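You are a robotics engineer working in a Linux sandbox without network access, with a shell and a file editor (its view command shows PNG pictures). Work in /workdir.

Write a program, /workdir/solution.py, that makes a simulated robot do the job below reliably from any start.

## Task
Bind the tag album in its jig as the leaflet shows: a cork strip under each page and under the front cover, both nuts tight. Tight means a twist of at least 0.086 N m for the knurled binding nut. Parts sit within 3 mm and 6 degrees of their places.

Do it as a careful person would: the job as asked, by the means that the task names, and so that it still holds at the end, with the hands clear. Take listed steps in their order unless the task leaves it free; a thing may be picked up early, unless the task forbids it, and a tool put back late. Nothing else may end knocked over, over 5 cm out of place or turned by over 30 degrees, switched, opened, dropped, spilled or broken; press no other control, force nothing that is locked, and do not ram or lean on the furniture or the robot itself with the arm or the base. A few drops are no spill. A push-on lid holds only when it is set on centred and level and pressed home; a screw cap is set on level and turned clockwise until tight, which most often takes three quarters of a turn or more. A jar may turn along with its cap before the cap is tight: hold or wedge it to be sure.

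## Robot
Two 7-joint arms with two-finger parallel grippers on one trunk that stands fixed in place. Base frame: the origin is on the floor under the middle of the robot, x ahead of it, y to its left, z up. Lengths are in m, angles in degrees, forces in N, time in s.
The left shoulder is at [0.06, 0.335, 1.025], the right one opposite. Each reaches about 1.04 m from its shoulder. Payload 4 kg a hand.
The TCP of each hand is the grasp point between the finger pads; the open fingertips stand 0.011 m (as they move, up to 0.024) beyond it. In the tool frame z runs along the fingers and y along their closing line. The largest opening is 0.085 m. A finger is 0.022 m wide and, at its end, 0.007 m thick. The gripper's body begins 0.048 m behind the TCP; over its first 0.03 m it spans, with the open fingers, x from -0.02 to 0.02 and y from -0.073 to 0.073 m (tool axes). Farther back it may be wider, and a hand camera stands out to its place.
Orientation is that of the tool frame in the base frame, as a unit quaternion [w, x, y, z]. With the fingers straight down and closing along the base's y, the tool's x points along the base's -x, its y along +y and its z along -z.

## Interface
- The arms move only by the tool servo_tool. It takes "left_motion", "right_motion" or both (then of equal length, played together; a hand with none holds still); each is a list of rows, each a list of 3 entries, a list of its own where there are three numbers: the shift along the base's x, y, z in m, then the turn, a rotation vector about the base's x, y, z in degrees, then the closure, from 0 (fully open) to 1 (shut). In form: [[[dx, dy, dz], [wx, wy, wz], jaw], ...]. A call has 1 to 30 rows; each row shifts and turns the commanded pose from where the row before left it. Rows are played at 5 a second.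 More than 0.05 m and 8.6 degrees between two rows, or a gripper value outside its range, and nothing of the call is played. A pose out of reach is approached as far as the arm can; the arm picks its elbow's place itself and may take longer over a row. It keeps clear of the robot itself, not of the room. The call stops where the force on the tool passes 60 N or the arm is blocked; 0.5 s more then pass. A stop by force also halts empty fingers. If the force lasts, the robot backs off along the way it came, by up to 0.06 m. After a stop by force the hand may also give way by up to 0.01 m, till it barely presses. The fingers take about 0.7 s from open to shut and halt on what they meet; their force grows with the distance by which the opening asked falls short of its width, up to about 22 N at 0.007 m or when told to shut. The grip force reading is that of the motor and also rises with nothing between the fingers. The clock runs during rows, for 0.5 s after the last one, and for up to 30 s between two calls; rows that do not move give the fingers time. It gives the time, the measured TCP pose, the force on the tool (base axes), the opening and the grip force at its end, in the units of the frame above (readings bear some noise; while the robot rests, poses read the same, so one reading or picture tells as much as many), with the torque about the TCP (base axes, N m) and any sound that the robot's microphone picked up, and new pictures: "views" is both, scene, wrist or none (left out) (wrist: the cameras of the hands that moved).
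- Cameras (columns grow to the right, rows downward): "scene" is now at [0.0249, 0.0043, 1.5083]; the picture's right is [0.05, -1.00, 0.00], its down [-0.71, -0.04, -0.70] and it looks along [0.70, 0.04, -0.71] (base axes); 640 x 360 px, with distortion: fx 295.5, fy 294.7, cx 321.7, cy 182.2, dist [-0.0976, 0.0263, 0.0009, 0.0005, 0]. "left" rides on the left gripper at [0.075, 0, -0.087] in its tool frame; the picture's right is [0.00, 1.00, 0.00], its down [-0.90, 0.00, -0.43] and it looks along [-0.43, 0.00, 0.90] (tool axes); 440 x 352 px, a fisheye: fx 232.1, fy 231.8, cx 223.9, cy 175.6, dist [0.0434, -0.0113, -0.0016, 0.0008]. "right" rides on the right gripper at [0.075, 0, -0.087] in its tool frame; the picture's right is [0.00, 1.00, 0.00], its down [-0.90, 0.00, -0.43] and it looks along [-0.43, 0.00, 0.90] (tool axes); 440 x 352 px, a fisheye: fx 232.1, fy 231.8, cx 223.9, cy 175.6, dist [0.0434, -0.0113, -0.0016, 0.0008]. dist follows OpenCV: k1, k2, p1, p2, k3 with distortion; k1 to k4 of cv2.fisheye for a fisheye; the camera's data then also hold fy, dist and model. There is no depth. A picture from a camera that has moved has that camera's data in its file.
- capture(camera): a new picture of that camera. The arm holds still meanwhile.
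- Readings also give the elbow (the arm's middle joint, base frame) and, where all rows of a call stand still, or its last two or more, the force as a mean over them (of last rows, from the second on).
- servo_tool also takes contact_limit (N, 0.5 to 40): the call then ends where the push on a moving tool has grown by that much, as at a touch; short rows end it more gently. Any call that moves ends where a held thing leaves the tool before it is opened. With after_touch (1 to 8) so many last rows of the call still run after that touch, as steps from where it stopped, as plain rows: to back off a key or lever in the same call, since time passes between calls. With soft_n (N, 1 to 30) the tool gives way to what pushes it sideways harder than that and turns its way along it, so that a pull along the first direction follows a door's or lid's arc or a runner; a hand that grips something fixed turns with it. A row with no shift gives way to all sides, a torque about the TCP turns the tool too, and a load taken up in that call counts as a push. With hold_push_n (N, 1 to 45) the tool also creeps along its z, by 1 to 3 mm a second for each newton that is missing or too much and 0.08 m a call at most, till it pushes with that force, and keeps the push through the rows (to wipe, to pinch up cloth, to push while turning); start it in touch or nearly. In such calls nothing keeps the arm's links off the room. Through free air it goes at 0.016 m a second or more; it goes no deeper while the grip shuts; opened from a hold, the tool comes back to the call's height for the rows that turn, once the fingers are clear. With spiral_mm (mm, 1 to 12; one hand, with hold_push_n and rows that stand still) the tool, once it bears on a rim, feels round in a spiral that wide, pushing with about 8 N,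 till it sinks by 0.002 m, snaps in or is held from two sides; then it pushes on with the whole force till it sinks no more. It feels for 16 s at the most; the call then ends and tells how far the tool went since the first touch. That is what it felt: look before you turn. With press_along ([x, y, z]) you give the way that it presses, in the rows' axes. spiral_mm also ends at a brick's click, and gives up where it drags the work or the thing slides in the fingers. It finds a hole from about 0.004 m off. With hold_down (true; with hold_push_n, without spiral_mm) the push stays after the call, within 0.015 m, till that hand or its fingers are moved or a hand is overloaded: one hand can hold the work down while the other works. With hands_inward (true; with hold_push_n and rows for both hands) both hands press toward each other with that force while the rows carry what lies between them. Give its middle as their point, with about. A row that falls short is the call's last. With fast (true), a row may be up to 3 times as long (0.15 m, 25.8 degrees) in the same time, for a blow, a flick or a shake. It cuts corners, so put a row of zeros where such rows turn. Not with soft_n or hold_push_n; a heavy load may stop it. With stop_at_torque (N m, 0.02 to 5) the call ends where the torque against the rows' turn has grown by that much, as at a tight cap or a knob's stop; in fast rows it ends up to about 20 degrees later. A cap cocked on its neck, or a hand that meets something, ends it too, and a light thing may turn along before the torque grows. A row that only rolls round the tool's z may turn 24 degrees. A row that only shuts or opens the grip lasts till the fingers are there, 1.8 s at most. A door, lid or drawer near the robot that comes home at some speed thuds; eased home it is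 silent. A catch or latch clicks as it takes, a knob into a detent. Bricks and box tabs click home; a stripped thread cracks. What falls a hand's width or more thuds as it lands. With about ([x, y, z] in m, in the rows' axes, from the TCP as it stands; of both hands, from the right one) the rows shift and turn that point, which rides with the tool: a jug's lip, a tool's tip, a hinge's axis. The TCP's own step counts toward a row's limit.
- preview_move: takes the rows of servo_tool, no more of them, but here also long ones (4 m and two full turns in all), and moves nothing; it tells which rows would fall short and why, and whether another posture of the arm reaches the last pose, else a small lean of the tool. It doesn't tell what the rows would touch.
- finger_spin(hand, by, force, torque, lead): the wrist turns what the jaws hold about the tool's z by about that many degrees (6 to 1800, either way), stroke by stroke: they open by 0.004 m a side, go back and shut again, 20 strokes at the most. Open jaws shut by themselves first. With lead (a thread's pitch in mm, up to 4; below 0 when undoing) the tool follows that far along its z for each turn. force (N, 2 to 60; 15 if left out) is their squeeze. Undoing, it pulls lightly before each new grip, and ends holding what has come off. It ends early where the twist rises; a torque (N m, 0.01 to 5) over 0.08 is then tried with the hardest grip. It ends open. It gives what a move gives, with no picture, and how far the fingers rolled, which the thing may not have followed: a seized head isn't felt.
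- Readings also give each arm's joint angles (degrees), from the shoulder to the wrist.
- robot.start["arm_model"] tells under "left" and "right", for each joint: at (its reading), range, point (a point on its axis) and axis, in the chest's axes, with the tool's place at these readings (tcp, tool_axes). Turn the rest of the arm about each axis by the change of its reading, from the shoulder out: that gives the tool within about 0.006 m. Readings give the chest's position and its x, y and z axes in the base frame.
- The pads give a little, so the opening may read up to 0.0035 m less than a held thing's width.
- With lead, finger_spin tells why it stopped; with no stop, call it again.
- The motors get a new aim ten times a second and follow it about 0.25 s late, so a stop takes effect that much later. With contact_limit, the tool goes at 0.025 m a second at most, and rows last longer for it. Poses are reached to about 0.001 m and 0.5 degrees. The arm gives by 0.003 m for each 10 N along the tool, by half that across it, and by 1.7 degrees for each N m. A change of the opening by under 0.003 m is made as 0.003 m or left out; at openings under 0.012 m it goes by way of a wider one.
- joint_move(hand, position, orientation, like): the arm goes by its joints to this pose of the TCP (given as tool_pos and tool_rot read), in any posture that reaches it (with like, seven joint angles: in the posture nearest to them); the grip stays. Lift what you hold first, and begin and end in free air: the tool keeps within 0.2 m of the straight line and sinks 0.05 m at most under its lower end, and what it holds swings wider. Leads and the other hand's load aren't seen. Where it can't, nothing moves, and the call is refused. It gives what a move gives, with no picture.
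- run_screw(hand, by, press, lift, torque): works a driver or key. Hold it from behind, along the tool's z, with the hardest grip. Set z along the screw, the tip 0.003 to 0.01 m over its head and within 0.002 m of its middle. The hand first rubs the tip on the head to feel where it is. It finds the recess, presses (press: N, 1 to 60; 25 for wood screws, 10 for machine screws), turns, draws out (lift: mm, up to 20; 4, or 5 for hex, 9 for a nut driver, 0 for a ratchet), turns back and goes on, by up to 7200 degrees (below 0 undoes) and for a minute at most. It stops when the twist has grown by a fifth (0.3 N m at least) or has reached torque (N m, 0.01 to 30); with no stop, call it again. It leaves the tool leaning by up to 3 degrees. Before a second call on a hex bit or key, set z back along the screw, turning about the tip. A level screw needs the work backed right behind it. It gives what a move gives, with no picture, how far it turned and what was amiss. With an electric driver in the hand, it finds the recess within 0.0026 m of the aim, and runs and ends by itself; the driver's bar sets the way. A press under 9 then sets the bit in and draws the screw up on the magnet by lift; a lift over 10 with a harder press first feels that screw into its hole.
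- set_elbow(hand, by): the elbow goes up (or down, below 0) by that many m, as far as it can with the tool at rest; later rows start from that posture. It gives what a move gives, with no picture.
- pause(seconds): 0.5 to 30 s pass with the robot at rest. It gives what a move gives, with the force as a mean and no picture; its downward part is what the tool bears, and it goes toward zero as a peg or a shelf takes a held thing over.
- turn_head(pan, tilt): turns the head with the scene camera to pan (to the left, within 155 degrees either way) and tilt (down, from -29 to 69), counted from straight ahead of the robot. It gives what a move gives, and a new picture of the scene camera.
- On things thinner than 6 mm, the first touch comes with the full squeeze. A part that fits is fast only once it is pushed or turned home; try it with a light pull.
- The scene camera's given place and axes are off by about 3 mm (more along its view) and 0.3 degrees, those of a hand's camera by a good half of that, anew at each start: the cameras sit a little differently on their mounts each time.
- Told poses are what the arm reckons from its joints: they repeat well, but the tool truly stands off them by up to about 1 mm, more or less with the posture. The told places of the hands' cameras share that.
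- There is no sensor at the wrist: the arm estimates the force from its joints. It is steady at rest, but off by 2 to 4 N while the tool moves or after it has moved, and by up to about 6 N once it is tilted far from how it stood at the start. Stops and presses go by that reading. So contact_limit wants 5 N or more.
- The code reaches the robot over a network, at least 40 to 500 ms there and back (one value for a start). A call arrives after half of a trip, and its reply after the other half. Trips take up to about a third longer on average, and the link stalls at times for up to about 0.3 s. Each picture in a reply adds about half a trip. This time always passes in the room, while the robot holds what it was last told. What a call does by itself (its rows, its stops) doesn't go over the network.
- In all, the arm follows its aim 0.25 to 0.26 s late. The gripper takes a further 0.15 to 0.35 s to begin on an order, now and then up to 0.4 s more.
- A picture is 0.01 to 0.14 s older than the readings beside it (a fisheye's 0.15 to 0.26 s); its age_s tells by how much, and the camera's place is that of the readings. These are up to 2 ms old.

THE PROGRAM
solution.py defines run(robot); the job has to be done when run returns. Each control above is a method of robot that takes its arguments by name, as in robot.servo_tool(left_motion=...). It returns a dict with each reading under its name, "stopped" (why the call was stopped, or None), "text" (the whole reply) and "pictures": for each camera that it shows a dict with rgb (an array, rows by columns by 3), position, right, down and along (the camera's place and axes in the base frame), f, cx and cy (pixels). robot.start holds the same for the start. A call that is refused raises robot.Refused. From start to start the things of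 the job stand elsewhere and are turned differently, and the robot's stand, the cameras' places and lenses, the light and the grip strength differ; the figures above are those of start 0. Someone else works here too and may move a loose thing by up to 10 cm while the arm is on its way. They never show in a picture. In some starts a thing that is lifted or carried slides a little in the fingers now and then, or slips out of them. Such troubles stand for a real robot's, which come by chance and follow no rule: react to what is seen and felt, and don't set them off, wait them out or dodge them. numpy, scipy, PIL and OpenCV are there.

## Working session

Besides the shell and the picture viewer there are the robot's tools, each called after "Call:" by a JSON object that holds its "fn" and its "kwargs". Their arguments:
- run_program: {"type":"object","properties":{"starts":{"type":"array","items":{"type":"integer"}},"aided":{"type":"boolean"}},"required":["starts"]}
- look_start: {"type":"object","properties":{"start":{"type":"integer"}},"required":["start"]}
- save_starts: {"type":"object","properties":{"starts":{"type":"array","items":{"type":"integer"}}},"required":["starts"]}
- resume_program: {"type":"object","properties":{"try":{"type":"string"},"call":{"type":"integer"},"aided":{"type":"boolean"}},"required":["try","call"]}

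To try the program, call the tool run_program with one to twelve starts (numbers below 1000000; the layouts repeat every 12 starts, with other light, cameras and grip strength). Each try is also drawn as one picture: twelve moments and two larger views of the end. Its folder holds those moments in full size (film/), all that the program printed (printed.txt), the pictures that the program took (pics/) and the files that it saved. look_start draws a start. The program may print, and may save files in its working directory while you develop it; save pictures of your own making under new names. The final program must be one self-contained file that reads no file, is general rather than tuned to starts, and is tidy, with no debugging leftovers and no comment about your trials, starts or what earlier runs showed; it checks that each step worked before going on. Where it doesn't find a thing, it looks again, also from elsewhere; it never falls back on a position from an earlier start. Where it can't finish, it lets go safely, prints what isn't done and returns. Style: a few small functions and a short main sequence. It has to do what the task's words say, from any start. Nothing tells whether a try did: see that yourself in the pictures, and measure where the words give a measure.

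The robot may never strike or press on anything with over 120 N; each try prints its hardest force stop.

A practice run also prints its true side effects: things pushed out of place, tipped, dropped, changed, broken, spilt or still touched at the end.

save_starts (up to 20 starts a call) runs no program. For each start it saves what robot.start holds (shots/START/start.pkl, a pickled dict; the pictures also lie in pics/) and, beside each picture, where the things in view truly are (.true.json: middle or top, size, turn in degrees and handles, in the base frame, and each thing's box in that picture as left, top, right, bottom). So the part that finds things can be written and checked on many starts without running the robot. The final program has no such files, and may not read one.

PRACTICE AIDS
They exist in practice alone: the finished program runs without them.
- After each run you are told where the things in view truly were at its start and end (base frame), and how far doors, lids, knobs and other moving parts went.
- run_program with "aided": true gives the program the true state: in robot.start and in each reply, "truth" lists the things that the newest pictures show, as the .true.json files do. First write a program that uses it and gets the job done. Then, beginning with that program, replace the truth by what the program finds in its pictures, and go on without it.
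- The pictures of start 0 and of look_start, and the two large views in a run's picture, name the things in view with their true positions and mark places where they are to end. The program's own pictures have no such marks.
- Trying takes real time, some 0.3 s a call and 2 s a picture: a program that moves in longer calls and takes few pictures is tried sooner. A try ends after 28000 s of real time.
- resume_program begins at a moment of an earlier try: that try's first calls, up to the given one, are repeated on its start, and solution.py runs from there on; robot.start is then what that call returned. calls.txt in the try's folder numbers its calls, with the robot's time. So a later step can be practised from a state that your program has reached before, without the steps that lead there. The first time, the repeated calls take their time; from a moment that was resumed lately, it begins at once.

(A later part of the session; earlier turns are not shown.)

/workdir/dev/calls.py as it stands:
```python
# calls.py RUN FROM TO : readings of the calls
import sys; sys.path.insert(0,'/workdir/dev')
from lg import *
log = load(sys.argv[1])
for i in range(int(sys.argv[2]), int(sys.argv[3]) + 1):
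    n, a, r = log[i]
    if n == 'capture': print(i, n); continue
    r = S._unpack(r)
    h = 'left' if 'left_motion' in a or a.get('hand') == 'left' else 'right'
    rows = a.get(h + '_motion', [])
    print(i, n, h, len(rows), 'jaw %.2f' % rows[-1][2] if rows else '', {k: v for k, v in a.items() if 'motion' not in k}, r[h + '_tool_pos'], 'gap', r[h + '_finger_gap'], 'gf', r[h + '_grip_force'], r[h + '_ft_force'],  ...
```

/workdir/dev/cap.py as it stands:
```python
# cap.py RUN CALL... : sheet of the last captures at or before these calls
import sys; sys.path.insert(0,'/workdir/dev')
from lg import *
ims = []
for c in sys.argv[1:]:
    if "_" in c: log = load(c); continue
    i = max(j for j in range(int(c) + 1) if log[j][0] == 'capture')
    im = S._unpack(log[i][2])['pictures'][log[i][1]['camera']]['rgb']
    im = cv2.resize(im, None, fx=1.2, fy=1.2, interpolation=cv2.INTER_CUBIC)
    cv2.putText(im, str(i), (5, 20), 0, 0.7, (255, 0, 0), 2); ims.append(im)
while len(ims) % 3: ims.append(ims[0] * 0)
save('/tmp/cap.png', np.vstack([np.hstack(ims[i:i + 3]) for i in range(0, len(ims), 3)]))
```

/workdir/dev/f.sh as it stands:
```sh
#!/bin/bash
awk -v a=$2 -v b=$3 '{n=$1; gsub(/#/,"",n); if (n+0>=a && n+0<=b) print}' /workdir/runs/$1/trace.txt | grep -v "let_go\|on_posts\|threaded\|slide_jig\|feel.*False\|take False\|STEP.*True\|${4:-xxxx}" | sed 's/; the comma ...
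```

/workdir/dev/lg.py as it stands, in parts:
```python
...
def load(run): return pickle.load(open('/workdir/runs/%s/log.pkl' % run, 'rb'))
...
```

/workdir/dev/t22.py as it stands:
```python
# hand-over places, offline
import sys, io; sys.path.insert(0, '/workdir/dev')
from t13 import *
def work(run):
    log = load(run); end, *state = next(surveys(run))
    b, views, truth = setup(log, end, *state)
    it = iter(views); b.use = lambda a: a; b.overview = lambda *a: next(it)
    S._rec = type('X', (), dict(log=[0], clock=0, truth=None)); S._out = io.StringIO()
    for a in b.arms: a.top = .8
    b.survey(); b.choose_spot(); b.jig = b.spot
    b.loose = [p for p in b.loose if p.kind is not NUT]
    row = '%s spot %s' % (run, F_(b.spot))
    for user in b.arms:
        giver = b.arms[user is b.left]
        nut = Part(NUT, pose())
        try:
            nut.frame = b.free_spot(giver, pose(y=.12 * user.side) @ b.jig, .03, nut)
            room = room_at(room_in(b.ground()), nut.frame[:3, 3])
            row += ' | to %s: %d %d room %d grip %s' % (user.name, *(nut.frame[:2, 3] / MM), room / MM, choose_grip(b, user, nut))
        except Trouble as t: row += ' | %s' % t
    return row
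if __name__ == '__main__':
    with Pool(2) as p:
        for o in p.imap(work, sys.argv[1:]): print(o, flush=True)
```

View /tmp/cap.png

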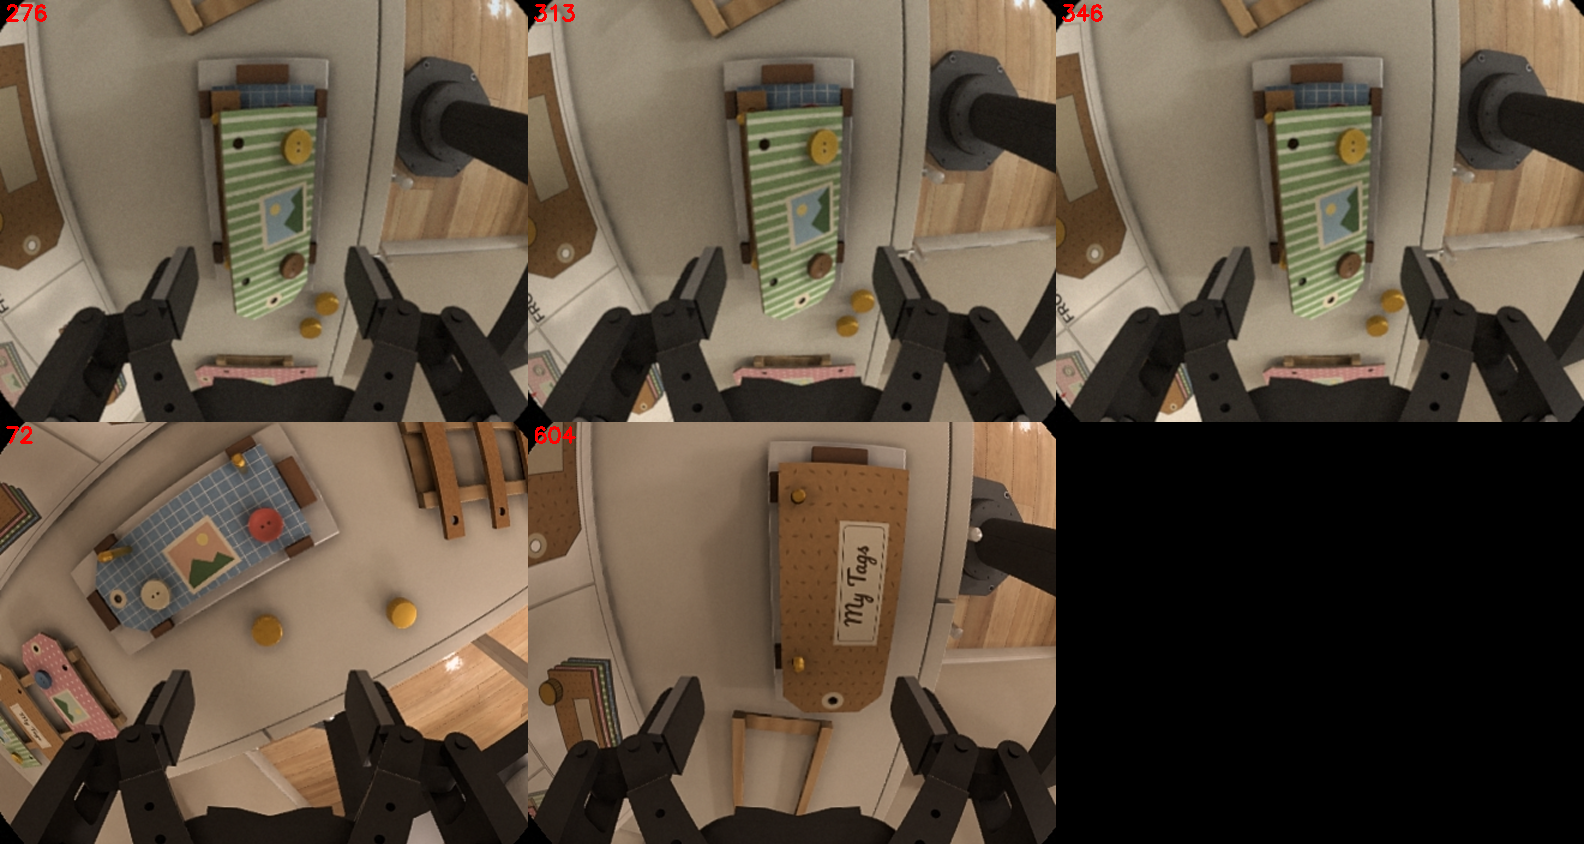

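```bash
cd /workdir; grep -n "TROUBLE\|SABOT" runs/030_start11/trace.txt | cut -c1-150; grep -n "TROUBLE\|SABOT" runs/030_start8/trace.txt | cut -c1-150 | head -24;  grep -n "TROUBLE\|SABOT" runs/030_start5/trace.txt | cut -c1-150; grep -n "TROUBLE\|SABOT" runs/030_start4/trace.txt runs/030_start3/trace.txt| cut -c1-170
```

```text
54:#133 SABOTAGE cork strip u0.16 at [655.8 -170.3 67.9 y18.76 t0.00]
55:#135 263s TROUBLE sabotage
106:#240 SABOTAGE green page u0.12 at [665.8 242.7 26.3 y-166.10 t0.47]
107:#242 438s TROUBLE sabotage
138:#311 SABOTAGE cork strip u0.89 at [644.8 -82.9 67.9 y78.72 t0.34]
139:#313 563s TROUBLE sabotage
152:#350 627s TROUBLE the fingers did not get round the cork strip
195:#447 SABOTAGE pink page u0.66 at [643.8 3.4 67.9 y-118.66 t0.32]
196:#449 790s TROUBLE sabotage
319:#683 SABOTAGE nut u0.67 at [675.1 -131.3 67.1 y20.51 t0.26]
320:#685 1360s TROUBLE sabotage
323:#700 1386s TROUBLE the right hand did not arrive: it fell short
325:#701 1389s TROUBLE the right hand did not arrive: it fell short
25:#62 SABOTAGE nut u0.44 at [668.0 -82.4 10.1 y-0.20 t0.26]
26:#64 112s TROUBLE sabotage
97:#222 SABOTAGE green page u0.11 at [733.9 283.8 26.3 y-170.60 t0.00]
98:#224 351s TROUBLE sabotage
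119:#277 SABOTAGE green page u0.30 at [718.5 215.9 26.8 y-152.59 t0.11]
120:#279 427s TROUBLE sabotage
158:#365 SABOTAGE cork strip u0.97 at [684.8 -19.4 67.8 y89.60 t0.00]
159:#367 554s TROUBLE sabotage
199:#449 SABOTAGE cork strip u0.45 at [731.7 -141.3 67.7 y61.02 t0.41]
200:#451 686s TROUBLE sabotage
243:#533 SABOTAGE front cover u0.40 at [710.5 133.5 67.2 y-143.02 t0.11]
244:#535 804s TROUBLE sabotage
283:#622 926s TROUBLE a nut is missing
299:#665 SABOTAGE nut u0.66 at [676.7 45.4 67.6 y-52.57 t0.26]
300:#667 986s TROUBLE sabotage
355:#773 SABOTAGE nut u0.68 at [680.4 -81.7 68.0 y60.16 t0.23]
357:#775 1315s TROUBLE sabotage
363:#795 1345s TROUBLE a nut is missing
369:#817 1376s TROUBLE a nut is missing
375:#839 1406s TROUBLE a nut is missing
381:#861 1435s TROUBLE a nut is missing
387:#883 1465s TROUBLE a nut is missing
393:#905 1498s TROUBLE a nut is missing
399:#927 1529s TROUBLE a nut is missing
71:#155 SABOTAGE green page u0.11 at [617.7 285.0 26.0 y-172.89 t0.16]
72:#157 259s TROUBLE sabotage
83:#189 SABOTAGE green page u0.35 at [623.0 167.7 28.0 y-141.91 t2.17]
84:#191 314s TROUBLE sabotage
96:#223 365s TROUBLE the green page slipped out of the fingers
137:#317 SABOTAGE cork strip u0.57 at [648.4 -120.1 67.8 y59.33 t0.23]
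138:#319 517s TROUBLE sabotage
148:#352 570s TROUBLE the fingers did not get round the cork strip
207:#476 SABOTAGE pink page u0.51 at [621.8 58.1 67.7 y-135.80 t0.16]
208:#478 761s TROUBLE sabotage
221:#512 816s TROUBLE the pink page slipped out of the fingers
233:#544 868s TROUBLE the pink page slipped out of the fingers
277:#642 SABOTAGE cork strip u0.45 at [657.0 -157.5 67.3 y53.34 t0.00]
278:#644 1020s TROUBLE sabotage
292:#681 1081s TROUBLE the fingers did not get round the cork strip
339:#783 1232s TROUBLE the front cover slipped out of the fingers
runs/030_start4/trace.txt:95:#207 SABOTAGE cork strip u0.36 at [663.4 -148.4 67.9 y34.55 t0.23]
runs/030_start4/trace.txt:96:#209 355s TROUBLE sabotage
runs/030_start4/trace.txt:106:#242 413s TROUBLE the fingers did not get round the cork strip
runs/030_start4/trace.txt:228:#478 SABOTAGE nut u0.85 at [659.7 32.2 67.1 y-75.21 t0.26]
runs/030_start4/trace.txt:229:#480 786s TROUBLE sabotage
runs/030_start3/trace.txt:32:#80 SABOTAGE nut u0.96 at [657.4 112.1 9.4 y0.09 t0.26]
runs/030_start3/trace.txt:33:#82 159s TROUBLE sabotage
runs/030_start3/trace.txt:79:#183 SABOTAGE green page u0.12 at [738.2 290.8 26.2 y-178.05 t0.36]
runs/030_start3/trace.txt:80:#185 343s TROUBLE sabotage
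runs/030_start3/trace.txt:92:#216 400s TROUBLE the fingers did not get round the green page
runs/030_start3/trace.txt:103:#248 SABOTAGE green page u0.34 at [743.5 307.0 26.3 y175.76 t2.08]
runs/030_start3/trace.txt:104:#250 462s TROUBLE sabotage
runs/030_start3/trace.txt:142:#336 SABOTAGE cork strip u0.29 at [717.5 -132.2 67.8 y29.55 t0.36]
runs/030_start3/trace.txt:143:#338 606s TROUBLE sabotage
runs/030_start3/trace.txt:199:#448 SABOTAGE cork strip u0.46 at [712.0 -129.7 67.6 y44.41 t0.11]
runs/030_start3/trace.txt:200:#450 794s TROUBLE sabotage
runs/030_start3/trace.txt:297:#625 SABOTAGE nut u0.74 at [677.0 -104.2 67.2 y24.48 t0.11]
runs/030_start3/trace.txt:298:#627 1274s TROUBLE sabotage
```

```bash
cd /workdir; cat dev/sabotage_src.py; cat dev/wrap.py | head -150
```

```text
# practice only: let go of carried parts at random moments, to exercise the recovery
_srng = None; _sab = dict(n=0, armed=False); _follow0 = Arm.follow
def _follow1(arm, path, **k):
    global _srng
    names = [sys._getframe(i).f_code.co_name for i in range(1, 6)]
    if names[0] != 'carry' or 'let_go' in names: return _follow0(arm, path, **k)
    if _srng is None: _srng = np.random.default_rng(int(abs(sum(_rec.start['left_tool_pos']) + 7 * _rec.start['right_tool_pos'][0]) * 1e4) + SAB_SEED)
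    part, held = arm.load
    p = SAB_P['nut' if part.kind is NUT else 'strip' if part.kind is STRIP else 'page']
    if _sab['n'] >= SAB_MAX + (part.shape is GREEN) or _srng.random() > p: return _follow0(arm, path, **k)
    _sab['n'] += 1
    u = _srng.uniform(SAB_FROM, 0.12 if part.shape is GREEN and _sab['n'] == 1 else 1.0); n = max(1, int(round(u * len(path))))
    if part.kind is NUT and SAB_TIP and _srng.random() < 0.5:
        _follow0(arm, path[:n]); g = arm.aim
        arm.move(arm.within_reach(hand(level(g, max(g[2, 3], .045)), _srng.uniform(*SAB_TIP))))
    else:
        _follow0(arm, path[:n])
    T_('#%d SABOTAGE %s u%.2f at %s' % (len(_rec.log) - 1, part.shape.name, u, F_(arm.tool @ held)))
    arm.load = None; arm.grip(arm.gap + 0.006); arm.call('pause', seconds=1)
    raise Trouble('sabotage')
Arm.follow = _follow1
_attempt0 = attempt
def attempt(bench, step, *a):
    _sab['n'] = 0
    return _attempt0(bench, step, *a, tries=12)


# ================= development wrapper (not part of the final program)
import pickle, traceback, sys, os
_out = None
def T_(*a):
    print(*a, file=_out, flush=True)
def F_(f, ref=None):
    if f is None: return 'None'
    if ref is not None:
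        d = np.linalg.inv(ref) @ f
        return '[%.2f %.2f %.2f | %.2f %.2f %.2f]' % (*(d[:3, 3] / MM), *rotation_vector(d))
    return '[%.1f %.1f %.1f y%.2f t%.2f]' % (*(f[:3, 3] / MM), heading(f), tilt(f))
def _pack(r):
    r = dict(r)
    if r.get('pictures'):
        r['pictures'] = {c: {**p, 'rgb': cv2.imencode('.png', p['rgb'])[1].tobytes()} for c, p in r['pictures'].items()}
    return r
def _unpack(r):
    r = dict(r)
    if r.get('pictures'):
        r['pictures'] = {c: {**p, 'rgb': cv2.imdecode(np.frombuffer(p['rgb'], np.uint8), 1)} for c, p in r['pictures'].items()}
    return r
class Rec_:
    def __init__(s, robot, past=None):
        s.robot, s.past = robot, list(past or [])
        s.Refused = robot.Refused if robot else KeyError
        s.log = [s.past.pop(0)] if past else [('start', {}, _pack(robot.start))]
        s.start = _unpack(s.log[0][2]); s.clock = 0; s.truth = None
    def __getattr__(s, name):
        def f(**kw):
            if s.past:
                e = s.past.pop(0); assert e[0] == name, (len(s.log), e[0], name); r = _unpack(e[2])
            elif s.robot is None:
                raise SystemExit('replay ended')
            else:
                r = getattr(s.robot, name)(**kw); e = (name, kw, _pack(r))
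            s.log.append(e); s.clock = r.get('clock', s.clock)
            if name == 'capture': s.truth = r.get('truth')
            extra = [l for l in r.get('text', '').split('\n') if any(w in l for w in ('sound', 'heard', 'reach', 'rolled', 'stopped')) and 'changed by as much as was asked' not in l]
            if extra: T_('   #%d %s:' % (len(s.log) - 1, name), ' / '.join(l[:110] for l in extra))
            return r
        return f
_rec = None
def _hook(owner, name, show):
    old = owner[name] if isinstance(owner, dict) else getattr(owner, name)
    def new(*a, **k):
        r = old(*a, **k)
        T_('#%d %.0fs %s' % (len(_rec.log) - 1, _rec.clock, name), show(r, *a, **k))
        return r
    if isinstance(owner, dict): owner[name] = new
    else: setattr(owner, name, new)
def _true(shape, f):
    key = {'back cover': 'back', 'green page': 'green', 'pink page': 'pink', 'front cover': 'front', 'cork strip': 'cork', 'nut': 'nut'}[shape.name]
    ts = [t for t in (_rec.truth or []) if key in t['name'] and 'yaw' in t]
    if not ts or f is None: return ''
    t = min(ts, key=lambda t: np.linalg.norm(np.array(t['centre']) - f[:3, 3] - [0, 0, .8]))
    return 'true %d %d %d y%d t%d' % (*np.round(np.array([*t['centre'][:2], t['foot_top_z'][0] - .8]) / MM), t['yaw'], t['tilt'])
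_G = globals(); _share = [0]; _fit = fit
def fit(*a, **k):
    r = _fit(*a, **k); _share[0] = max(_share[0], r[1]); return r
_bf = best_fit
def best_fit(*a, **k):
    _share[0] = 0; return _bf(*a, **k)
exec(open('/workdir/dev/hooks.py').read())
_run = run
def run(robot, past=None):
    global _rec, _out
    _out = open('trace.txt', 'w') if robot else sys.stdout
    if robot and RESUME: past = pickle.load(open('/workdir/' + RESUME[0] + '/log.pkl', 'rb'))[:RESUME[1] + 1]
    _rec = Rec_(robot, past)
    try:
        _run(_rec)
    except Stop_:
        print('stopped for development')
    except Exception:
        traceback.print_exc(file=_out); print('EXCEPTION', traceback.format_exc()[-300:])
    finally:
        if robot: pickle.dump(_rec.log, open('log.pkl', 'wb'))
class Stop_(BaseException): pass
if STOP_AT:
    def _stop(*a, **k): raise Stop_()
    _G[STOP_AT] = _stop
```

```bash
cd /workdir; dev/f.sh 030_start11 676 730 xxxx 200; python3 dev/calls.py 030_start11 684 702; echo; dev/f.sh 030_start8 600 665 xxxx 200; echo;  dev/f.sh 030_start8 755 800 xxxx 200; echo; dev/f.sh 030_start5 186 250 xxxx 200;  dev/f.sh 030_start5 476 580 xxxx 200;
```

```text
#681 take True right [240   0   0] gap 0.0200
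#683 SABOTAGE nut u0.67 at [675.1 -131.3 67.1 y20.51 t0.26]
#685 TROUBLE sabotage
#699 survey jig [802.8 -156.9 0.0 y-94.25 t0.00] nut[641 -32 0 y0 t0] nut[674 -129 0 y0 t0]
#700 TROUBLE the right hand did not arrive: it fell short
#701 TROUBLE the right hand did not arrive: it fell short
#714 survey jig [623.7 -50.7 0.0 y-90.26 t0.00] nut[674 -129 0 y0 t0]
#720 nut_on_post False gap 0.0124
#724 look_again True nut [673.0 -131.2 0.0 y-0.00 t0.00] true 674 -130 0 y-9 t0 q0.93
#728 feel right True off [0.87 0.02 -13.99 | -0.23 -0.08 -0.17] F [0.1, -0.5, 1.8]
#729 draw_clear tool [688.7 -135.3 35.5 y165.18 t0.11] F [-1.7, 1.0, 5.2]
#729 inspect False right [165   0   0] blocked 0
684 servo_tool right 1 jaw 0.69 {} [0.6754, -0.1316, 0.8928] gap 0.026 gf 0.0 [1.1, 0.1, -0.8] 
685 pause right 0  {'seconds': 1} [0.6754, -0.1316, 0.8927] gap 0.026 gf 0.1 [1.1, 0.1, -0.8] 
686 servo_tool right 13 jaw 0.69 {} [0.5604, -0.3002, 0.9298] gap 0.026 gf 0.1 [1.2, 0.5, -0.7] 
687 servo_tool left 7 jaw 0.00 {} [0.5981, 0.0491, 1.0007] gap 0.0852 gf 0.1 [0.7, -0.3, 0.2] 
688 pause right 0  {'seconds': 0.5} [0.56, -0.2999, 0.9297] gap 0.026 gf 0.1 [1.6, 0.7, -1.0] 
689 capture
690 servo_tool left 6 jaw 0.00 {} [0.5971, 0.2688, 1.0012] gap 0.0852 gf 0.1 [-0.5, -0.6, 0.2] 
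691 pause right 0  {'seconds': 0.5} [0.56, -0.2999, 0.9297] gap 0.026 gf 0.1 [1.7, 0.7, -1.0] 
692 capture
693 servo_tool left 4 jaw 0.00 {} [0.5604, 0.2996, 0.9311] gap 0.0852 gf 0.1 [0.7, -0.8, 0.2] 
694 servo_tool right 7 jaw 0.00 {} [0.5979, -0.0499, 0.9999] gap 0.0848 gf 0.2 [2.2, -0.7, -1.3] 
695 pause right 0  {'seconds': 0.5} [0.5975, -0.0498, 1.0001] gap 0.0848 gf 0.1 [1.1, 0.1, -0.6] 
696 capture
697 servo_tool right 6 jaw 0.00 {} [0.5972, -0.2698, 0.9996] gap 0.0848 gf 0.1 [0.8, 0.0, -0.7] 
698 pause right 0  {'seconds': 0.5} [0.5973, -0.2698, 0.9998] gap 0.0848 gf 0.0 [1.4, 0.0, -0.4] 
699 capture
700 servo_tool right 11 jaw 0.00 {} [0.8223, -0.2157, 0.8997] gap 0.0848 gf 0.2 [-15.0, -7.9, 15.8] 
701 servo_tool right 14 jaw 0.00 {} [0.5563, -0.2924, 0.9141] gap 0.0848 gf 0.1 [-0.1, 1.6, -1.5] 
702 servo_tool left 7 jaw 0.00 {} [0.5982, 0.0493, 1.0009] gap 0.0852 gf 0.1 [0.8, 0.3, -2.2] 

#602 see_held q0.91 [665.6 -12.1 42.1 y-90.48 t0.37] hand [-1.43 0.37 18.53 | 0.38 0.05 0.16] true 665 -11 42 y-90 t1
#603 rub 1.5 off [-0.03 0.05 1.09 | 0.05 0.05 -0.08] F [-0.2, -0.6, -0.4]
#606 see_held q0.93 [665.7 -11.8 41.1 y-90.22 t0.15] hand [-1.27 0.51 18.63 | 0.38 -0.22 0.05] true 665 -11 42 y-90 t0
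#606 work_down z 41.21 floor 40.3 goal 41.9
#610 work_down z 40.40 floor 38.0 goal 41.3
#611 press_down 
#622 nut_on_post False gap 0.0120
#622 TROUBLE a nut is missing
#637 survey jig [665.1 -11.6 0.0 y-90.21 t0.00] nut[668 -123 0 y0 t0] nut[654 106 0 y0 t0]
#644 nut_on_post False gap 0.0116
#648 look_again True nut [654.4 106.6 0.0 y-0.00 t0.00] true 654 107 0 y61 t0 q0.99
#652 feel left True off [0.17 0.21 -14.20 | -0.08 0.21 -0.18] F [-0.9, -0.3, 0.7]
#653 draw_clear tool [654.5 106.4 35.7 y165.18 t0.26] F [-1.7, 0.1, 3.3]
#653 inspect False left [165   0   0] blocked 0
#657 look_again True nut [654.4 106.4 0.0 y-0.00 t0.00] true 654 107 0 y61 t0 q0.99
#657 inspect True left [165   0   0] blocked 0
#663 take True left [165   0   0] gap 0.0192
#665 SABOTAGE nut u0.66 at [676.7 45.4 67.6 y-52.57 t0.26]

#756 feel right True off [-0.24 0.27 -14.34 | -0.11 -0.10 0.09] F [0.3, -0.9, -0.1]
#757 draw_clear tool [668.5 -123.8 35.7 y179.89 t0.11] F [-0.3, -1.2, 3.4]
#757 inspect False right [180   0   0] blocked 0
#761 look_again True nut [668.9 -123.2 0.0 y-0.00 t0.00] true 668 -124 0 y-14 t0 q0.94
#761 inspect False right [195   0   0] blocked 1
#765 look_again True nut [668.9 -123.1 0.0 y-0.00 t0.00] true 668 -124 0 y-14 t0 q0.94
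#765 inspect True right [180   0   0] blocked 0
#771 take True right [180   0   0] gap 0.0192
#773 SABOTAGE nut u0.68 at [680.4 -81.7 68.0 y60.16 t0.23]
   #775 pause: heard: thud, thud, thud
#775 TROUBLE sabotage
#789 survey jig [665.2 -11.2 0.0 y-89.32 t0.00] 
#795 nut_on_post False gap 0.0120
#795 TROUBLE a nut is missing

#187 take True left [0. 0. 0.] gap 0.0561
#189 SABOTAGE green page u0.35 at [623.0 167.7 28.0 y-141.91 t2.17]
#191 TROUBLE sabotage
#207 survey jig [631.4 -34.1 0.0 y-89.76 t0.00] fro[614 238 8 y178 t0] gre[623 167 17 y-142 t0] pin[612 151 8 y177 t0] cor[660 -262 7 y19 t0] cor[644 -220 7 y20 t0] nut[690 91 0 y0 t0] nut[559 -140 0 
#215 look_again True green page [622.9 167.2 17.9 y-142.22 t0.52] true 623 167 18 y-142 t0 q1.00
#215 inspect True left [0. 0. 0.] blocked 0
#221 take True left [0. 0. 0.] gap 0.0561
   #223 servo_tool: stopped in row 8 (left hand): the held thing left the tool
#223 TROUBLE the green page slipped out of the fingers
#237 survey jig [631.4 -33.9 0.0 y-89.76 t0.00] fro[614 237 9 y178 t0] gre[628 107 17 y-127 t0] pin[612 151 7 y179 t2] cor[644 -221 6 y20 t0] cor[661 -262 6 y20 t0] nut[690 91 0 y0 t0] nut[558 -140 0 
#245 look_again True green page [627.8 107.1 17.2 y-127.26 t0.61] true 628 107 17 y-127 t0 q0.99
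#245 inspect True left [0. 0. 0.] blocked 0
#476 SABOTAGE pink page u0.51 at [621.8 58.1 67.7 y-135.80 t0.16]
#478 TROUBLE sabotage
#492 survey jig [632.1 -33.3 0.0 y-89.74 t0.00] fro[614 238 8 y179 t1] pin[622 59 4 y-136 t1] cor[660 -262 7 y20 t0] nut[559 -142 0 y0 t0] nut[690 91 0 y6 t0]
#500 look_again False pink page [621.8 59.2 16.6 y-133.67 t26.69] true 621 60 -1 y-137 t26 q0.98
#500 inspect False left [ 0.    0.   -0.04] blocked 4
#504 look_again True pink page [621.9 59.0 17.1 y-133.64 t26.72] true 621 60 -1 y-137 t26 q0.99
#504 inspect True left [0. 6. 0.] blocked 0
#510 take True left [0. 6. 0.] gap 0.0561
   #512 servo_tool: stopped in row 8 (left hand): the held thing left the tool
#512 TROUBLE the pink page slipped out of the fingers
#528 survey jig [632.1 -33.3 0.0 y-89.74 t0.00] fro[614 238 7 y178 t1] pin[612 157 9 y175 t0] cor[660 -263 7 y20 t0] nut[690 91 0 y0 t0] nut[559 -140 0 y0 t0]
#536 look_again True pink page [612.2 157.4 10.0 y175.45 t0.00] true 612 157 10 y176 t0 q1.00
#536 inspect True left [0. 0. 0.] blocked 0
#542 take True left [0. 0. 0.] gap 0.0561
   #544 servo_tool: stopped in row 14 (left hand): the held thing left the tool
#544 TROUBLE the pink page slipped out of the fingers
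#558 survey jig [632.0 -33.4 0.0 y-90.02 t0.00] fro[614 238 8 y179 t1] pin[630 23 30 y-130 t11] cor[660 -262 6 y20 t0] nut[559 -140 0 y-36 t0] nut[690 91 0 y0 t0]
#566 look_again True pink page [630.2 23.2 29.8 y-129.80 t12.05] true 630 24 16 y-131 t12 q0.99
#566 inspect True left [0.   0.   0.04] blocked 0
#572 take True left [0.   0.   0.04] gap 0.0561
#579 set_down [571.6 152.2 27.1 y178.35 t0.00]
```

```bash
cd /workdir; for r in runs/0[12]*/ runs/030*/; do [ -f $r/trace.txt ] && grep -H "slipped out\|has shifted\|not seen in the fingers" $r/trace.txt | sed 's/runs\///; s/\/trace.txt//' ; done | cut -c1-110 | tail -60; python3 dev/cap.py 030_start11 696 699 030_start8 782 786 789
```

```text
012_start12/:#376 543s TROUBLE the nut has shifted in the fingers
013_start17/:#367 731s TROUBLE the nut has shifted in the fingers
013_start17/:#458 1089s TROUBLE the nut has shifted in the fingers
013_start17/:#496 1155s TROUBLE the nut has shifted in the fingers
013_start17/:#534 1222s TROUBLE the nut has shifted in the fingers
013_start17/:#572 1288s TROUBLE the nut has shifted in the fingers
014_start20/:#465 1109s TROUBLE the nut has shifted in the fingers
015_start23/:#87 153s TROUBLE the nut slipped out of the fingers
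015_start23/:#283 458s TROUBLE the green page slipped out of the fingers
015_start23/:#824 1263s TROUBLE the lying nut slipped out of the fingers
015_start23/:#872 1333s TROUBLE the nut has shifted in the fingers
015_start23/:#909 1386s TROUBLE the nut slipped out of the fingers
016_start20/:#61 137s TROUBLE the nut slipped out of the fingers
016_start20/:#274 547s TROUBLE the pink page slipped out of the fingers
016_start23/:#168 283s TROUBLE the green page slipped out of the fingers
016_start4/:#78 147s TROUBLE the nut slipped out of the fingers
016_start4/:#255 439s TROUBLE the pink page slipped out of the fingers
017_start23/:#168 283s TROUBLE the green page slipped out of the fingers
018_start1/:#266 522s TROUBLE the green page slipped out of the fingers
018_start1/:#361 702s TROUBLE the green page slipped out of the fingers
018_start1/:#485 965s TROUBLE the green page slipped out of the fingers
019_start1/:#266 522s TROUBLE the green page slipped out of the fingers
019_start1/:#449 838s TROUBLE the green page slipped out of the fingers
020_start1/:#92 200s TROUBLE the nut slipped out of the fingers
020_start1/:#374 758s TROUBLE the green page slipped out of the fingers
020_start1/:#937 1793s TROUBLE the front cover slipped out of the fingers
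020_start5/:#127 227s TROUBLE the cork strip slipped out of the fingers
020_start5/:#364 602s TROUBLE the green page slipped out of the fingers
020_start5/:#420 701s TROUBLE the green page slipped out of the fingers
020_start5/:#477 801s TROUBLE the green page slipped out of the fingers
020_start5/:#520 872s TROUBLE the green page slipped out of the fingers
020_start5/:#837 1358s TROUBLE the cork strip slipped out of the fingers
020_start7/:#330 558s TROUBLE the green page slipped out of the fingers
022_start3/:#607 1177s TROUBLE the cork strip slipped out of the fingers
023_start10/:#80 179s TROUBLE the nut slipped out of the fingers
023_start10/:#335 684s TROUBLE the cork strip slipped out of the fingers
023_start10/:#412 843s TROUBLE the cork strip slipped out of the fingers
026_start28/:#168 275s TROUBLE the green page slipped out of the fingers
026_start28/:#653 952s TROUBLE the nut slipped out of the fingers
028_start32/:#412 975s TROUBLE the nut slipped out of the fingers
028_start38/:#172 315s TROUBLE the green page slipped out of the fingers
028_start39/:#305 592s TROUBLE the pink page slipped out of the fingers
028_start42/:#170 306s TROUBLE the green page slipped out of the fingers
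028_start42/:#219 387s TROUBLE the green page slipped out of the fingers
028_start42/:#268 471s TROUBLE the green page slipped out of the fingers
029_start9/:#408 647s TROUBLE the pink page slipped out of the fingers
029_start9/:#546 862s TROUBLE the front cover slipped out of the fingers
030_start5/:#223 365s TROUBLE the green page slipped out of the fingers
030_start5/:#512 816s TROUBLE the pink page slipped out of the fingers
030_start5/:#544 868s TROUBLE the pink page slipped out of the fingers
030_start5/:#783 1232s TROUBLE the front cover slipped out of the fingers
```

View /tmp/cap.png

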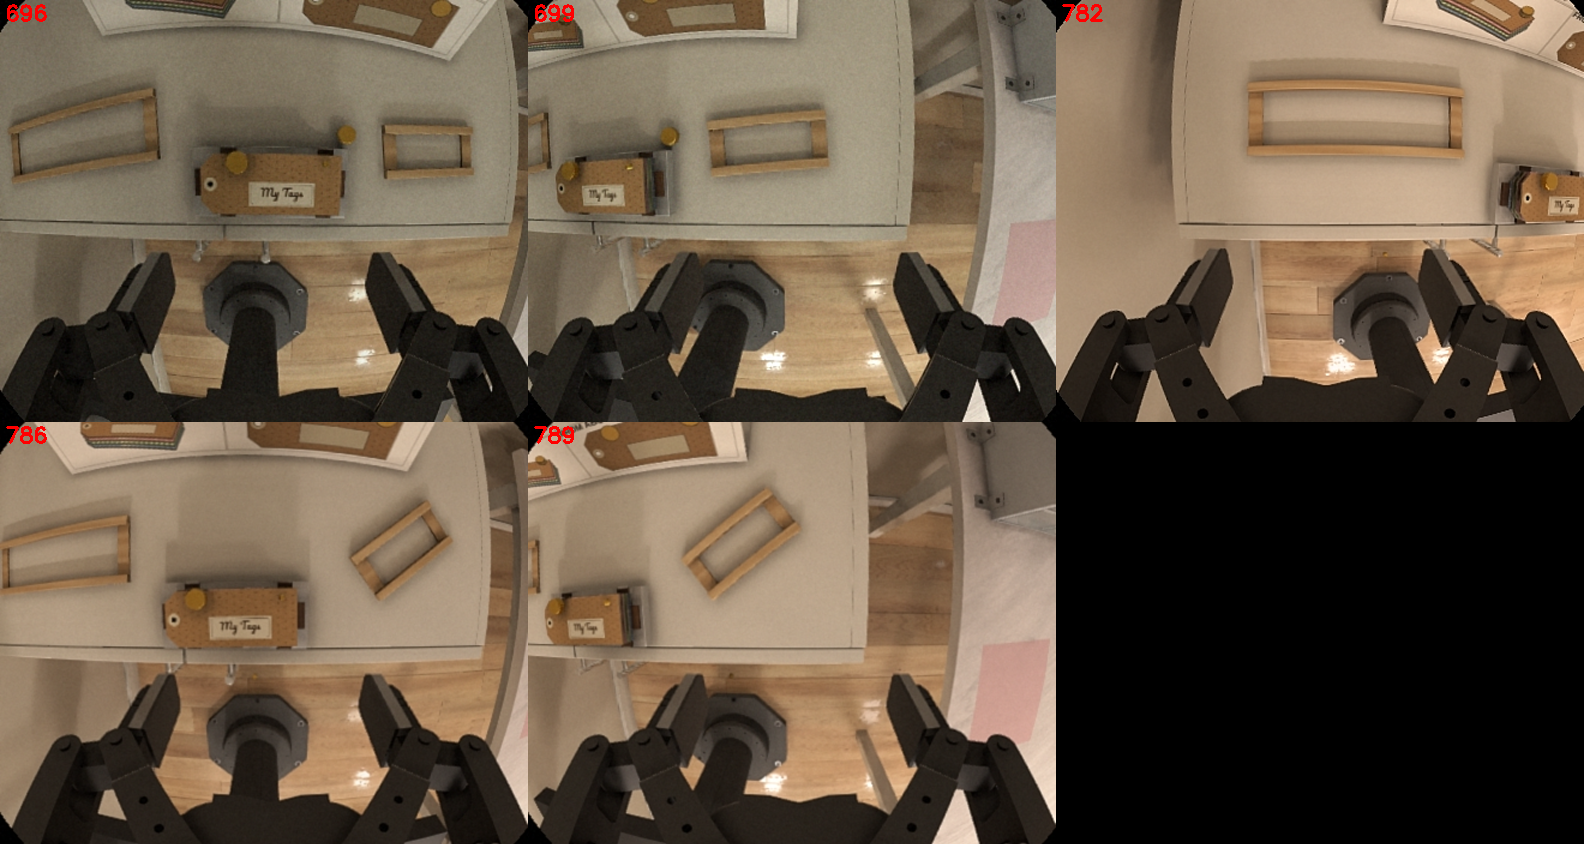

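```bash
cd /workdir; python3 dev/calls.py 030_start1 280 288; python3 dev/calls.py 030_start1 313 321; python3 dev/calls.py 030_start1 346 354;  python3 dev/calls.py 030_start1 381 389; python3 dev/calls.py 030_start1 413 421; python3 - <<'EOF'
import sys; sys.path.insert(0,'/workdir/dev')
from lg import *
log = load('030_start1')
for t in log[313][2]['truth']:
    if any(k in t['name'] for k in ('jig','green','back')): print(t)
EOF
```

```text
280 capture
281 servo_tool left 7 jaw 0.25 {} [0.6298, 0.0285, 0.8891] gap 0.064 gf 0.0 [-0.9, -0.2, 0.2] 
282 servo_tool left 5 jaw 0.25 {'contact_limit': 8} [0.6192, 0.0279, 0.8682] gap 0.064 gf 0.1 [-0.2, 0.1, -0.7] 
283 servo_tool left 5 jaw 0.25 {'contact_limit': 8} [0.6281, 0.0276, 0.8537] gap 0.0645 gf 1.5 [-5.4, 1.4, 1.8] 
284 servo_tool left 1 jaw 0.38 {} [0.6308, 0.0273, 0.8588] gap 0.054 gf 2.4 [-0.9, -1.6, 5.7] 
285 servo_tool left 1 jaw 0.44 {} [0.6329, 0.0267, 0.8601] gap 0.0485 gf 10.0 [-0.1, 0.2, -3.2] stopped in row 1 (left hand): the held thing left 
286 servo_tool left 1 jaw 0.29 {} [0.633, 0.0268, 0.8605] gap 0.0607 gf 0.0 [-0.9, -0.5, -1.7] 
287 servo_tool left 1 jaw 0.29 {} [0.6323, 0.027, 0.8798] gap 0.0607 gf 0.2 [-1.0, 0.3, -1.4] 
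288 servo_tool left 1 jaw 0.29 {} [0.6327, 0.0268, 0.8952] gap 0.0607 gf 0.0 [-0.2, 1.3, -2.8] 
313 capture
314 servo_tool left 5 jaw 0.25 {} [0.6341, 0.0014, 0.889] gap 0.064 gf 0.1 [-1.5, 1.2, -2.8] 
315 servo_tool left 6 jaw 0.25 {'contact_limit': 8} [0.6238, 0.001, 0.8651] gap 0.064 gf 0.0 [0.5, 0.4, -1.5] 
316 servo_tool left 5 jaw 0.25 {'contact_limit': 8} [0.6329, 0.0004, 0.8526] gap 0.064 gf 1.3 [-3.1, 0.6, 1.7] 
317 servo_tool left 1 jaw 0.38 {} [0.6329, -0.0001, 0.8552] gap 0.0535 gf 2.8 [-6.2, 1.7, 5.1] 
318 servo_tool left 1 jaw 0.44 {} [0.6315, -0.0006, 0.8556] gap 0.0485 gf 1.7 [-7.9, 2.2, 6.5] 
319 servo_tool left 1 jaw 0.29 {} [0.6312, -0.0005, 0.856] gap 0.0607 gf 0.1 [-0.6, 0.4, -1.4] 
320 servo_tool left 1 jaw 0.29 {} [0.6342, 0.0014, 0.8704] gap 0.0607 gf 0.1 [0.1, -0.4, -1.0] 
321 servo_tool left 1 jaw 0.14 {} [0.6342, 0.0013, 0.8703] gap 0.0727 gf 0.0 [0.0, -0.3, -1.2] 
346 capture
347 servo_tool left 5 jaw 0.25 {} [0.6346, -0.0196, 0.8891] gap 0.064 gf 0.1 [-1.5, 0.6, -1.7] 
348 servo_tool left 6 jaw 0.25 {'contact_limit': 8} [0.6241, -0.0188, 0.864] gap 0.064 gf 0.1 [-1.0, 0.9, -1.7] 
349 servo_tool left 5 jaw 0.25 {'contact_limit': 8} [0.6327, -0.0194, 0.8523] gap 0.0645 gf 1.0 [-4.0, 2.4, 3.5] 
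350 servo_tool left 1 jaw 0.38 {} [0.6335, -0.0203, 0.8547] gap 0.0535 gf 1.8 [-4.0, 1.6, 3.5] 
351 servo_tool left 1 jaw 0.44 {} [0.6322, -0.0206, 0.8552] gap 0.0485 gf 0.9 [-7.5, 0.9, 5.3] 
352 servo_tool left 1 jaw 0.29 {} [0.6317, -0.0205, 0.8553] gap 0.0612 gf 0.1 [-0.4, 0.0, -3.2] 
353 servo_tool left 1 jaw 0.29 {} [0.6345, -0.019, 0.8691] gap 0.0607 gf 0.0 [1.2, 0.3, -2.4] 
354 servo_tool left 1 jaw 0.14 {} [0.634, -0.0188, 0.8701] gap 0.0732 gf 0.1 [0.2, 0.6, -2.1] 
381 capture
382 servo_tool left 5 jaw 0.25 {} [0.6374, 0.02, 0.8888] gap 0.064 gf 0.0 [-0.9, 1.0, -2.2] 
383 servo_tool left 6 jaw 0.25 {'contact_limit': 8} [0.6274, 0.0206, 0.8647] gap 0.064 gf 0.0 [-2.0, -0.5, -2.4] 
384 servo_tool left 5 jaw 0.25 {'contact_limit': 8} [0.6351, 0.0201, 0.8556] gap 0.064 gf 0.1 [-0.9, -0.1, -0.7] stopped in row 5 (left hand): the force on the too
385 servo_tool left 1 jaw 0.38 {} [0.6338, 0.0196, 0.8552] gap 0.0535 gf 0.1 [-2.0, 0.6, 0.6] 
386 servo_tool left 1 jaw 0.44 {} [0.6347, 0.0196, 0.8562] gap 0.0485 gf 0.4 [-1.9, -1.0, 1.8] 
387 servo_tool left 1 jaw 0.29 {} [0.6342, 0.02, 0.8547] gap 0.0607 gf 0.1 [-1.4, -0.9, -0.2] 
388 servo_tool left 1 jaw 0.29 {} [0.634, 0.0199, 0.8742] gap 0.0605 gf 0.0 [-0.5, -0.2, -2.3] 
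389 servo_tool left 1 jaw 0.15 {} [0.6344, 0.0197, 0.8744] gap 0.0725 gf 0.2 [-0.7, 0.5, -1.9] 
413 capture
414 servo_tool left 5 jaw 0.25 {} [0.6364, -0.0398, 0.888] gap 0.0645 gf 0.0 [-1.3, 0.0, -0.9] 
415 servo_tool left 6 jaw 0.25 {'contact_limit': 8} [0.6265, -0.04, 0.8635] gap 0.0645 gf 0.0 [-1.6, -1.8, -1.7] 
416 servo_tool left 5 jaw 0.25 {'contact_limit': 8} [0.6351, -0.0399, 0.8524] gap 0.0645 gf 0.2 [-2.1, 0.9, -1.5] stopped in row 5 (left hand): the force on the too
417 servo_tool left 1 jaw 0.38 {} [0.6343, -0.0406, 0.8551] gap 0.0535 gf 1.5 [-2.4, 1.2, 2.5] 
418 servo_tool left 1 jaw 0.44 {} [0.6329, -0.0407, 0.8555] gap 0.0467 gf 1.5 [-5.6, 0.4, 4.0] 
419 servo_tool left 1 jaw 0.31 {} [0.6321, -0.0407, 0.8552] gap 0.0587 gf 0.1 [-0.7, -1.1, -1.9] 
420 servo_tool left 1 jaw 0.31 {} [0.6348, -0.0393, 0.8719] gap 0.0587 gf 0.1 [1.9, -0.9, -2.0] 
421 servo_tool left 1 jaw 0.17 {} [0.6348, -0.0396, 0.8718] gap 0.0707 gf 0.1 [1.9, -1.0, -2.1] 
{'name': 'green page', 'centre': [0.642, 0.001, 0.84], 'size': [0.13, 0.056, 0.008], 'yaw': -92.0, 'tilt': 34, 'foot_top_z': [0.821, 0.859]}
{'name': 'blue back cover', 'centre': [0.648, -0.012, 0.835], 'size': [0.13, 0.056, 0.035], 'yaw': -91.0, 'tilt': 0, 'foot_top_z': [0.817, 0.852]}
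{'name': 'binding jig', 'centre': [0.648, -0.012, 0.811], 'size': [0.16, 0.072, 0.023], 'yaw': -92.0, 'tilt': 0, 'foot_top_z': [0.8, 0.822]}
```

```bash
cd /workdir; python3 - <<'EOF'
import sys, glob, pickle; sys.path.insert(0,'/workdir/dev')
import numpy as np
for p in sorted(glob.glob('runs/02[3-9]_*/log.pkl') + glob.glob('runs/030_*/log.pkl')):
    log = pickle.load(open(p,'rb'))
    L = np.array([[*r['left_tool_pos'], *r['right_tool_pos'], np.linalg.norm(r['left_ft_force']), np.linalg.norm(r['right_ft_force'])] for n,k,r in log if 'left_tool_pos' in r])
    i, j = L[:,1].argmin(), L[:,4].argmax()
    print(p.split('/')[1], 'left', L[i,:3].round(3), 'right', L[j,3:6].round(3), 'maxF', L[:,6].max().round(), L[:,7].max().round())
EOF
python3 dev/t22.py $(ls runs | grep "^029_\|^030_")
```

```text
023_start10 left [ 0.641 -0.025  0.849] right [0.778 0.011 0.883] maxF 6.0 8.0
023_start3 left [ 0.663 -0.01   0.882] right [0.777 0.012 0.884] maxF 6.0 7.0
024_start3 left [ 0.663 -0.01   0.882] right [0.777 0.012 0.884] maxF 3.0 6.0
026_start25 left [ 0.664 -0.014  0.869] right [0.608 0.114 0.827] maxF 7.0 6.0
026_start26 left [ 0.668 -0.018  0.885] right [0.609 0.11  0.846] maxF 7.0 5.0
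026_start27 left [ 0.682 -0.022  0.884] right [0.776 0.012 0.883] maxF 4.0 5.0
026_start28 left [ 0.722 -0.041  0.883] right [0.612 0.098 0.827] maxF 5.0 8.0
026_start29 left [ 0.674 -0.04   0.883] right [ 0.645 -0.017  0.884] maxF 4.0 6.0
026_start30 left [ 0.681 -0.02   0.884] right [0.775 0.014 0.884] maxF 6.0 6.0
027_start27 left [ 0.722 -0.082  0.889] right [0.662 0.114 0.889] maxF 4.0 5.0
028_start31 left [ 0.656 -0.054  0.889] right [ 0.644 -0.013  0.884] maxF 5.0 6.0
028_start32 left [ 0.684 -0.023  0.86 ] right [0.776 0.012 0.883] maxF 4.0 7.0
028_start33 left [ 0.665 -0.013  0.884] right [0.676 0.012 0.883] maxF 7.0 7.0
028_start34 left [ 0.682 -0.019  0.852] right [0.774 0.012 0.883] maxF 4.0 7.0
028_start35 left [ 0.64  -0.048  0.884] right [ 0.726 -0.037  0.883] maxF 5.0 6.0
028_start36 left [ 0.662 -0.01   0.868] right [0.639 0.045 0.89 ] maxF 5.0 5.0
028_start37 left [ 0.664 -0.016  0.853] right [0.608 0.114 0.828] maxF 6.0 6.0
028_start38 left [ 0.666 -0.016  0.884] right [0.61  0.112 0.838] maxF 4.0 7.0
028_start39 left [ 0.681 -0.018  0.884] right [0.699 0.038 0.889] maxF 7.0 10.0
028_start40 left [ 0.724 -0.041  0.882] right [ 0.648 -0.009  0.883] maxF 4.0 7.0
028_start41 left [ 0.674 -0.04   0.883] right [ 0.641 -0.02   0.895] maxF 6.0 7.0
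028_start42 left [ 0.681 -0.017  0.884] right [0.775 0.012 0.883] maxF 4.0 6.0
029_start0 left [ 0.664 -0.02   0.86 ] right [0.64  0.044 0.89 ] maxF 6.0 8.0
029_start11 left [ 0.64  -0.063  0.868] right [ 0.728 -0.038  0.882] maxF 4.0 8.0
029_start2 left [ 0.666 -0.018  0.86 ] right [0.61  0.113 0.838] maxF 4.0 5.0
029_start3 left [ 0.658 -0.15   0.895] right [0.754 0.046 0.846] maxF 7.0 9.0
029_start6 left [ 0.661 -0.121  0.838] right [0.713 0.088 0.888] maxF 4.0 6.0
029_start7 left [ 0.626 -0.126  0.837] right [0.602 0.11  0.828] maxF 5.0 7.0
029_start8 left [ 0.685 -0.023  0.852] right [0.777 0.01  0.883] maxF 6.0 8.0
029_start9 left [ 0.559 -0.023  0.837] right [0.675 0.01  0.883] maxF 6.0 5.0
030_start1 left [ 0.633 -0.041  0.856] right [0.604 0.118 0.828] maxF 12.0 8.0
030_start10 left [ 0.682 -0.022  0.852] right [0.779 0.011 0.883] maxF 5.0 5.0
030_start11 left [ 0.642 -0.061  0.868] right [ 0.728 -0.038  0.883] maxF 4.0 23.0
030_start3 left [ 0.682 -0.016  0.852] right [0.776 0.012 0.884] maxF 5.0 9.0
030_start4 left [ 0.725 -0.04   0.883] right [ 0.649 -0.011  0.883] maxF 7.0 6.0
030_start5 left [ 0.651 -0.044  0.884] right [ 0.633 -0.031  0.883] maxF 8.0 7.0
030_start7 left [ 0.653 -0.053  0.889] right [0.627 0.247 0.898] maxF 39.0 40.0
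030_start8 left [ 0.685 -0.022  0.853] right [0.778 0.01  0.884] maxF 5.0 5.0
029_start0 spot [646.7 -9.3 0.0 y-90.00 t0.00] | to left: 620 100 room 30 grip (195, 0, 0) | to right: 608 -113 room 26 grip (330, 0, 0)
029_start11 spot [621.4 -62.1 0.0 y-90.00 t0.00] | to left: 610 46 room 28 grip (195, 0, 0) | to right: 610 46 room 28 grip (345, 0, 0)
029_start2 spot [644.6 -5.9 0.0 y-90.00 t0.00] | to left: 616 104 room 30 grip (210, 0, 0) | to right: 602 -107 room 23 grip (315, 0, 0)
029_start3 spot [661.5 -8.4 0.0 y-90.00 t0.00] | to left: 722 -79 room 26 grip (255, 12, 0) | to right: 722 86 room 30 grip (300, 12, 0)
029_start6 spot [661.4 -10.6 0.0 y-90.00 t0.00] | to left: 726 -91 room 30 grip (240, 15, 0) | to right: 662 98 room 30 grip (345, 6, 0)
029_start7 spot [646.8 -12.5 0.0 y-90.00 t0.00] | to left: 602 88 room 23 grip (225, 0, 0) | to right: 604 -119 room 26 grip (315, 0, 0)
029_start8 spot [663.4 -10.5 0.0 y-90.00 t0.00] | to left: 728 -97 room 31 grip (240, 15, 0) | to right: 658 98 room 30 grip (345, 6, 0)
029_start9 spot [641.6 1.8 0.0 y-90.00 t0.00] | to left: 582 102 room 30 grip (240, 0, 0) | to right: 580 -93 room 30 grip (300, 0, 0)
030_start1 spot [642.1 -3.4 0.0 y-90.00 t0.00] | to left: 614 108 room 32 grip (270, 0, 0) | to right: 610 -111 room 30 grip (330, 0, 0)
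030_start10 spot [664.8 -9.4 0.0 y-90.00 t0.00] | to left: 728 -97 room 29 grip (240, 15, 0) | to right: 660 100 room 29 grip (345, 6, 0)
030_start11 spot [617.7 -54.7 0.0 y-90.00 t0.00] | to left: 606 52 room 28 grip (195, 0, 0) | to right: 606 52 room 28 grip (345, 0, 0)
030_start3 spot [662.6 -8.5 0.0 y-90.00 t0.00] | to left: 722 -79 room 24 grip (270, 15, 0) | to right: 724 86 room 30 grip (300, 12, 0)
030_start4 spot [650.0 -11.8 0.0 y-90.00 t0.00] | to left: 614 98 room 29 grip (225, 0, 0) | to right: 606 -115 room 27 grip (315, 0, 0)
030_start5 spot [648.7 -13.2 0.0 y-90.00 t0.00] | to left: 586 80 room 30 grip (240, 0, 0) | to right: 604 -119 room 29 grip (315, 0, 0)
030_start7 spot [646.7 -12.5 0.0 y-90.00 t0.00] | to left: 602 88 room 23 grip (225, 0, 0) | to right: 604 -119 room 26 grip (315, 0, 0)
030_start8 spot [664.0 -10.7 0.0 y-90.00 t0.00] | to left: 728 -97 room 31 grip (240, 15, 0) | to right: 658 98 room 29 grip (345, 6, 0)
```

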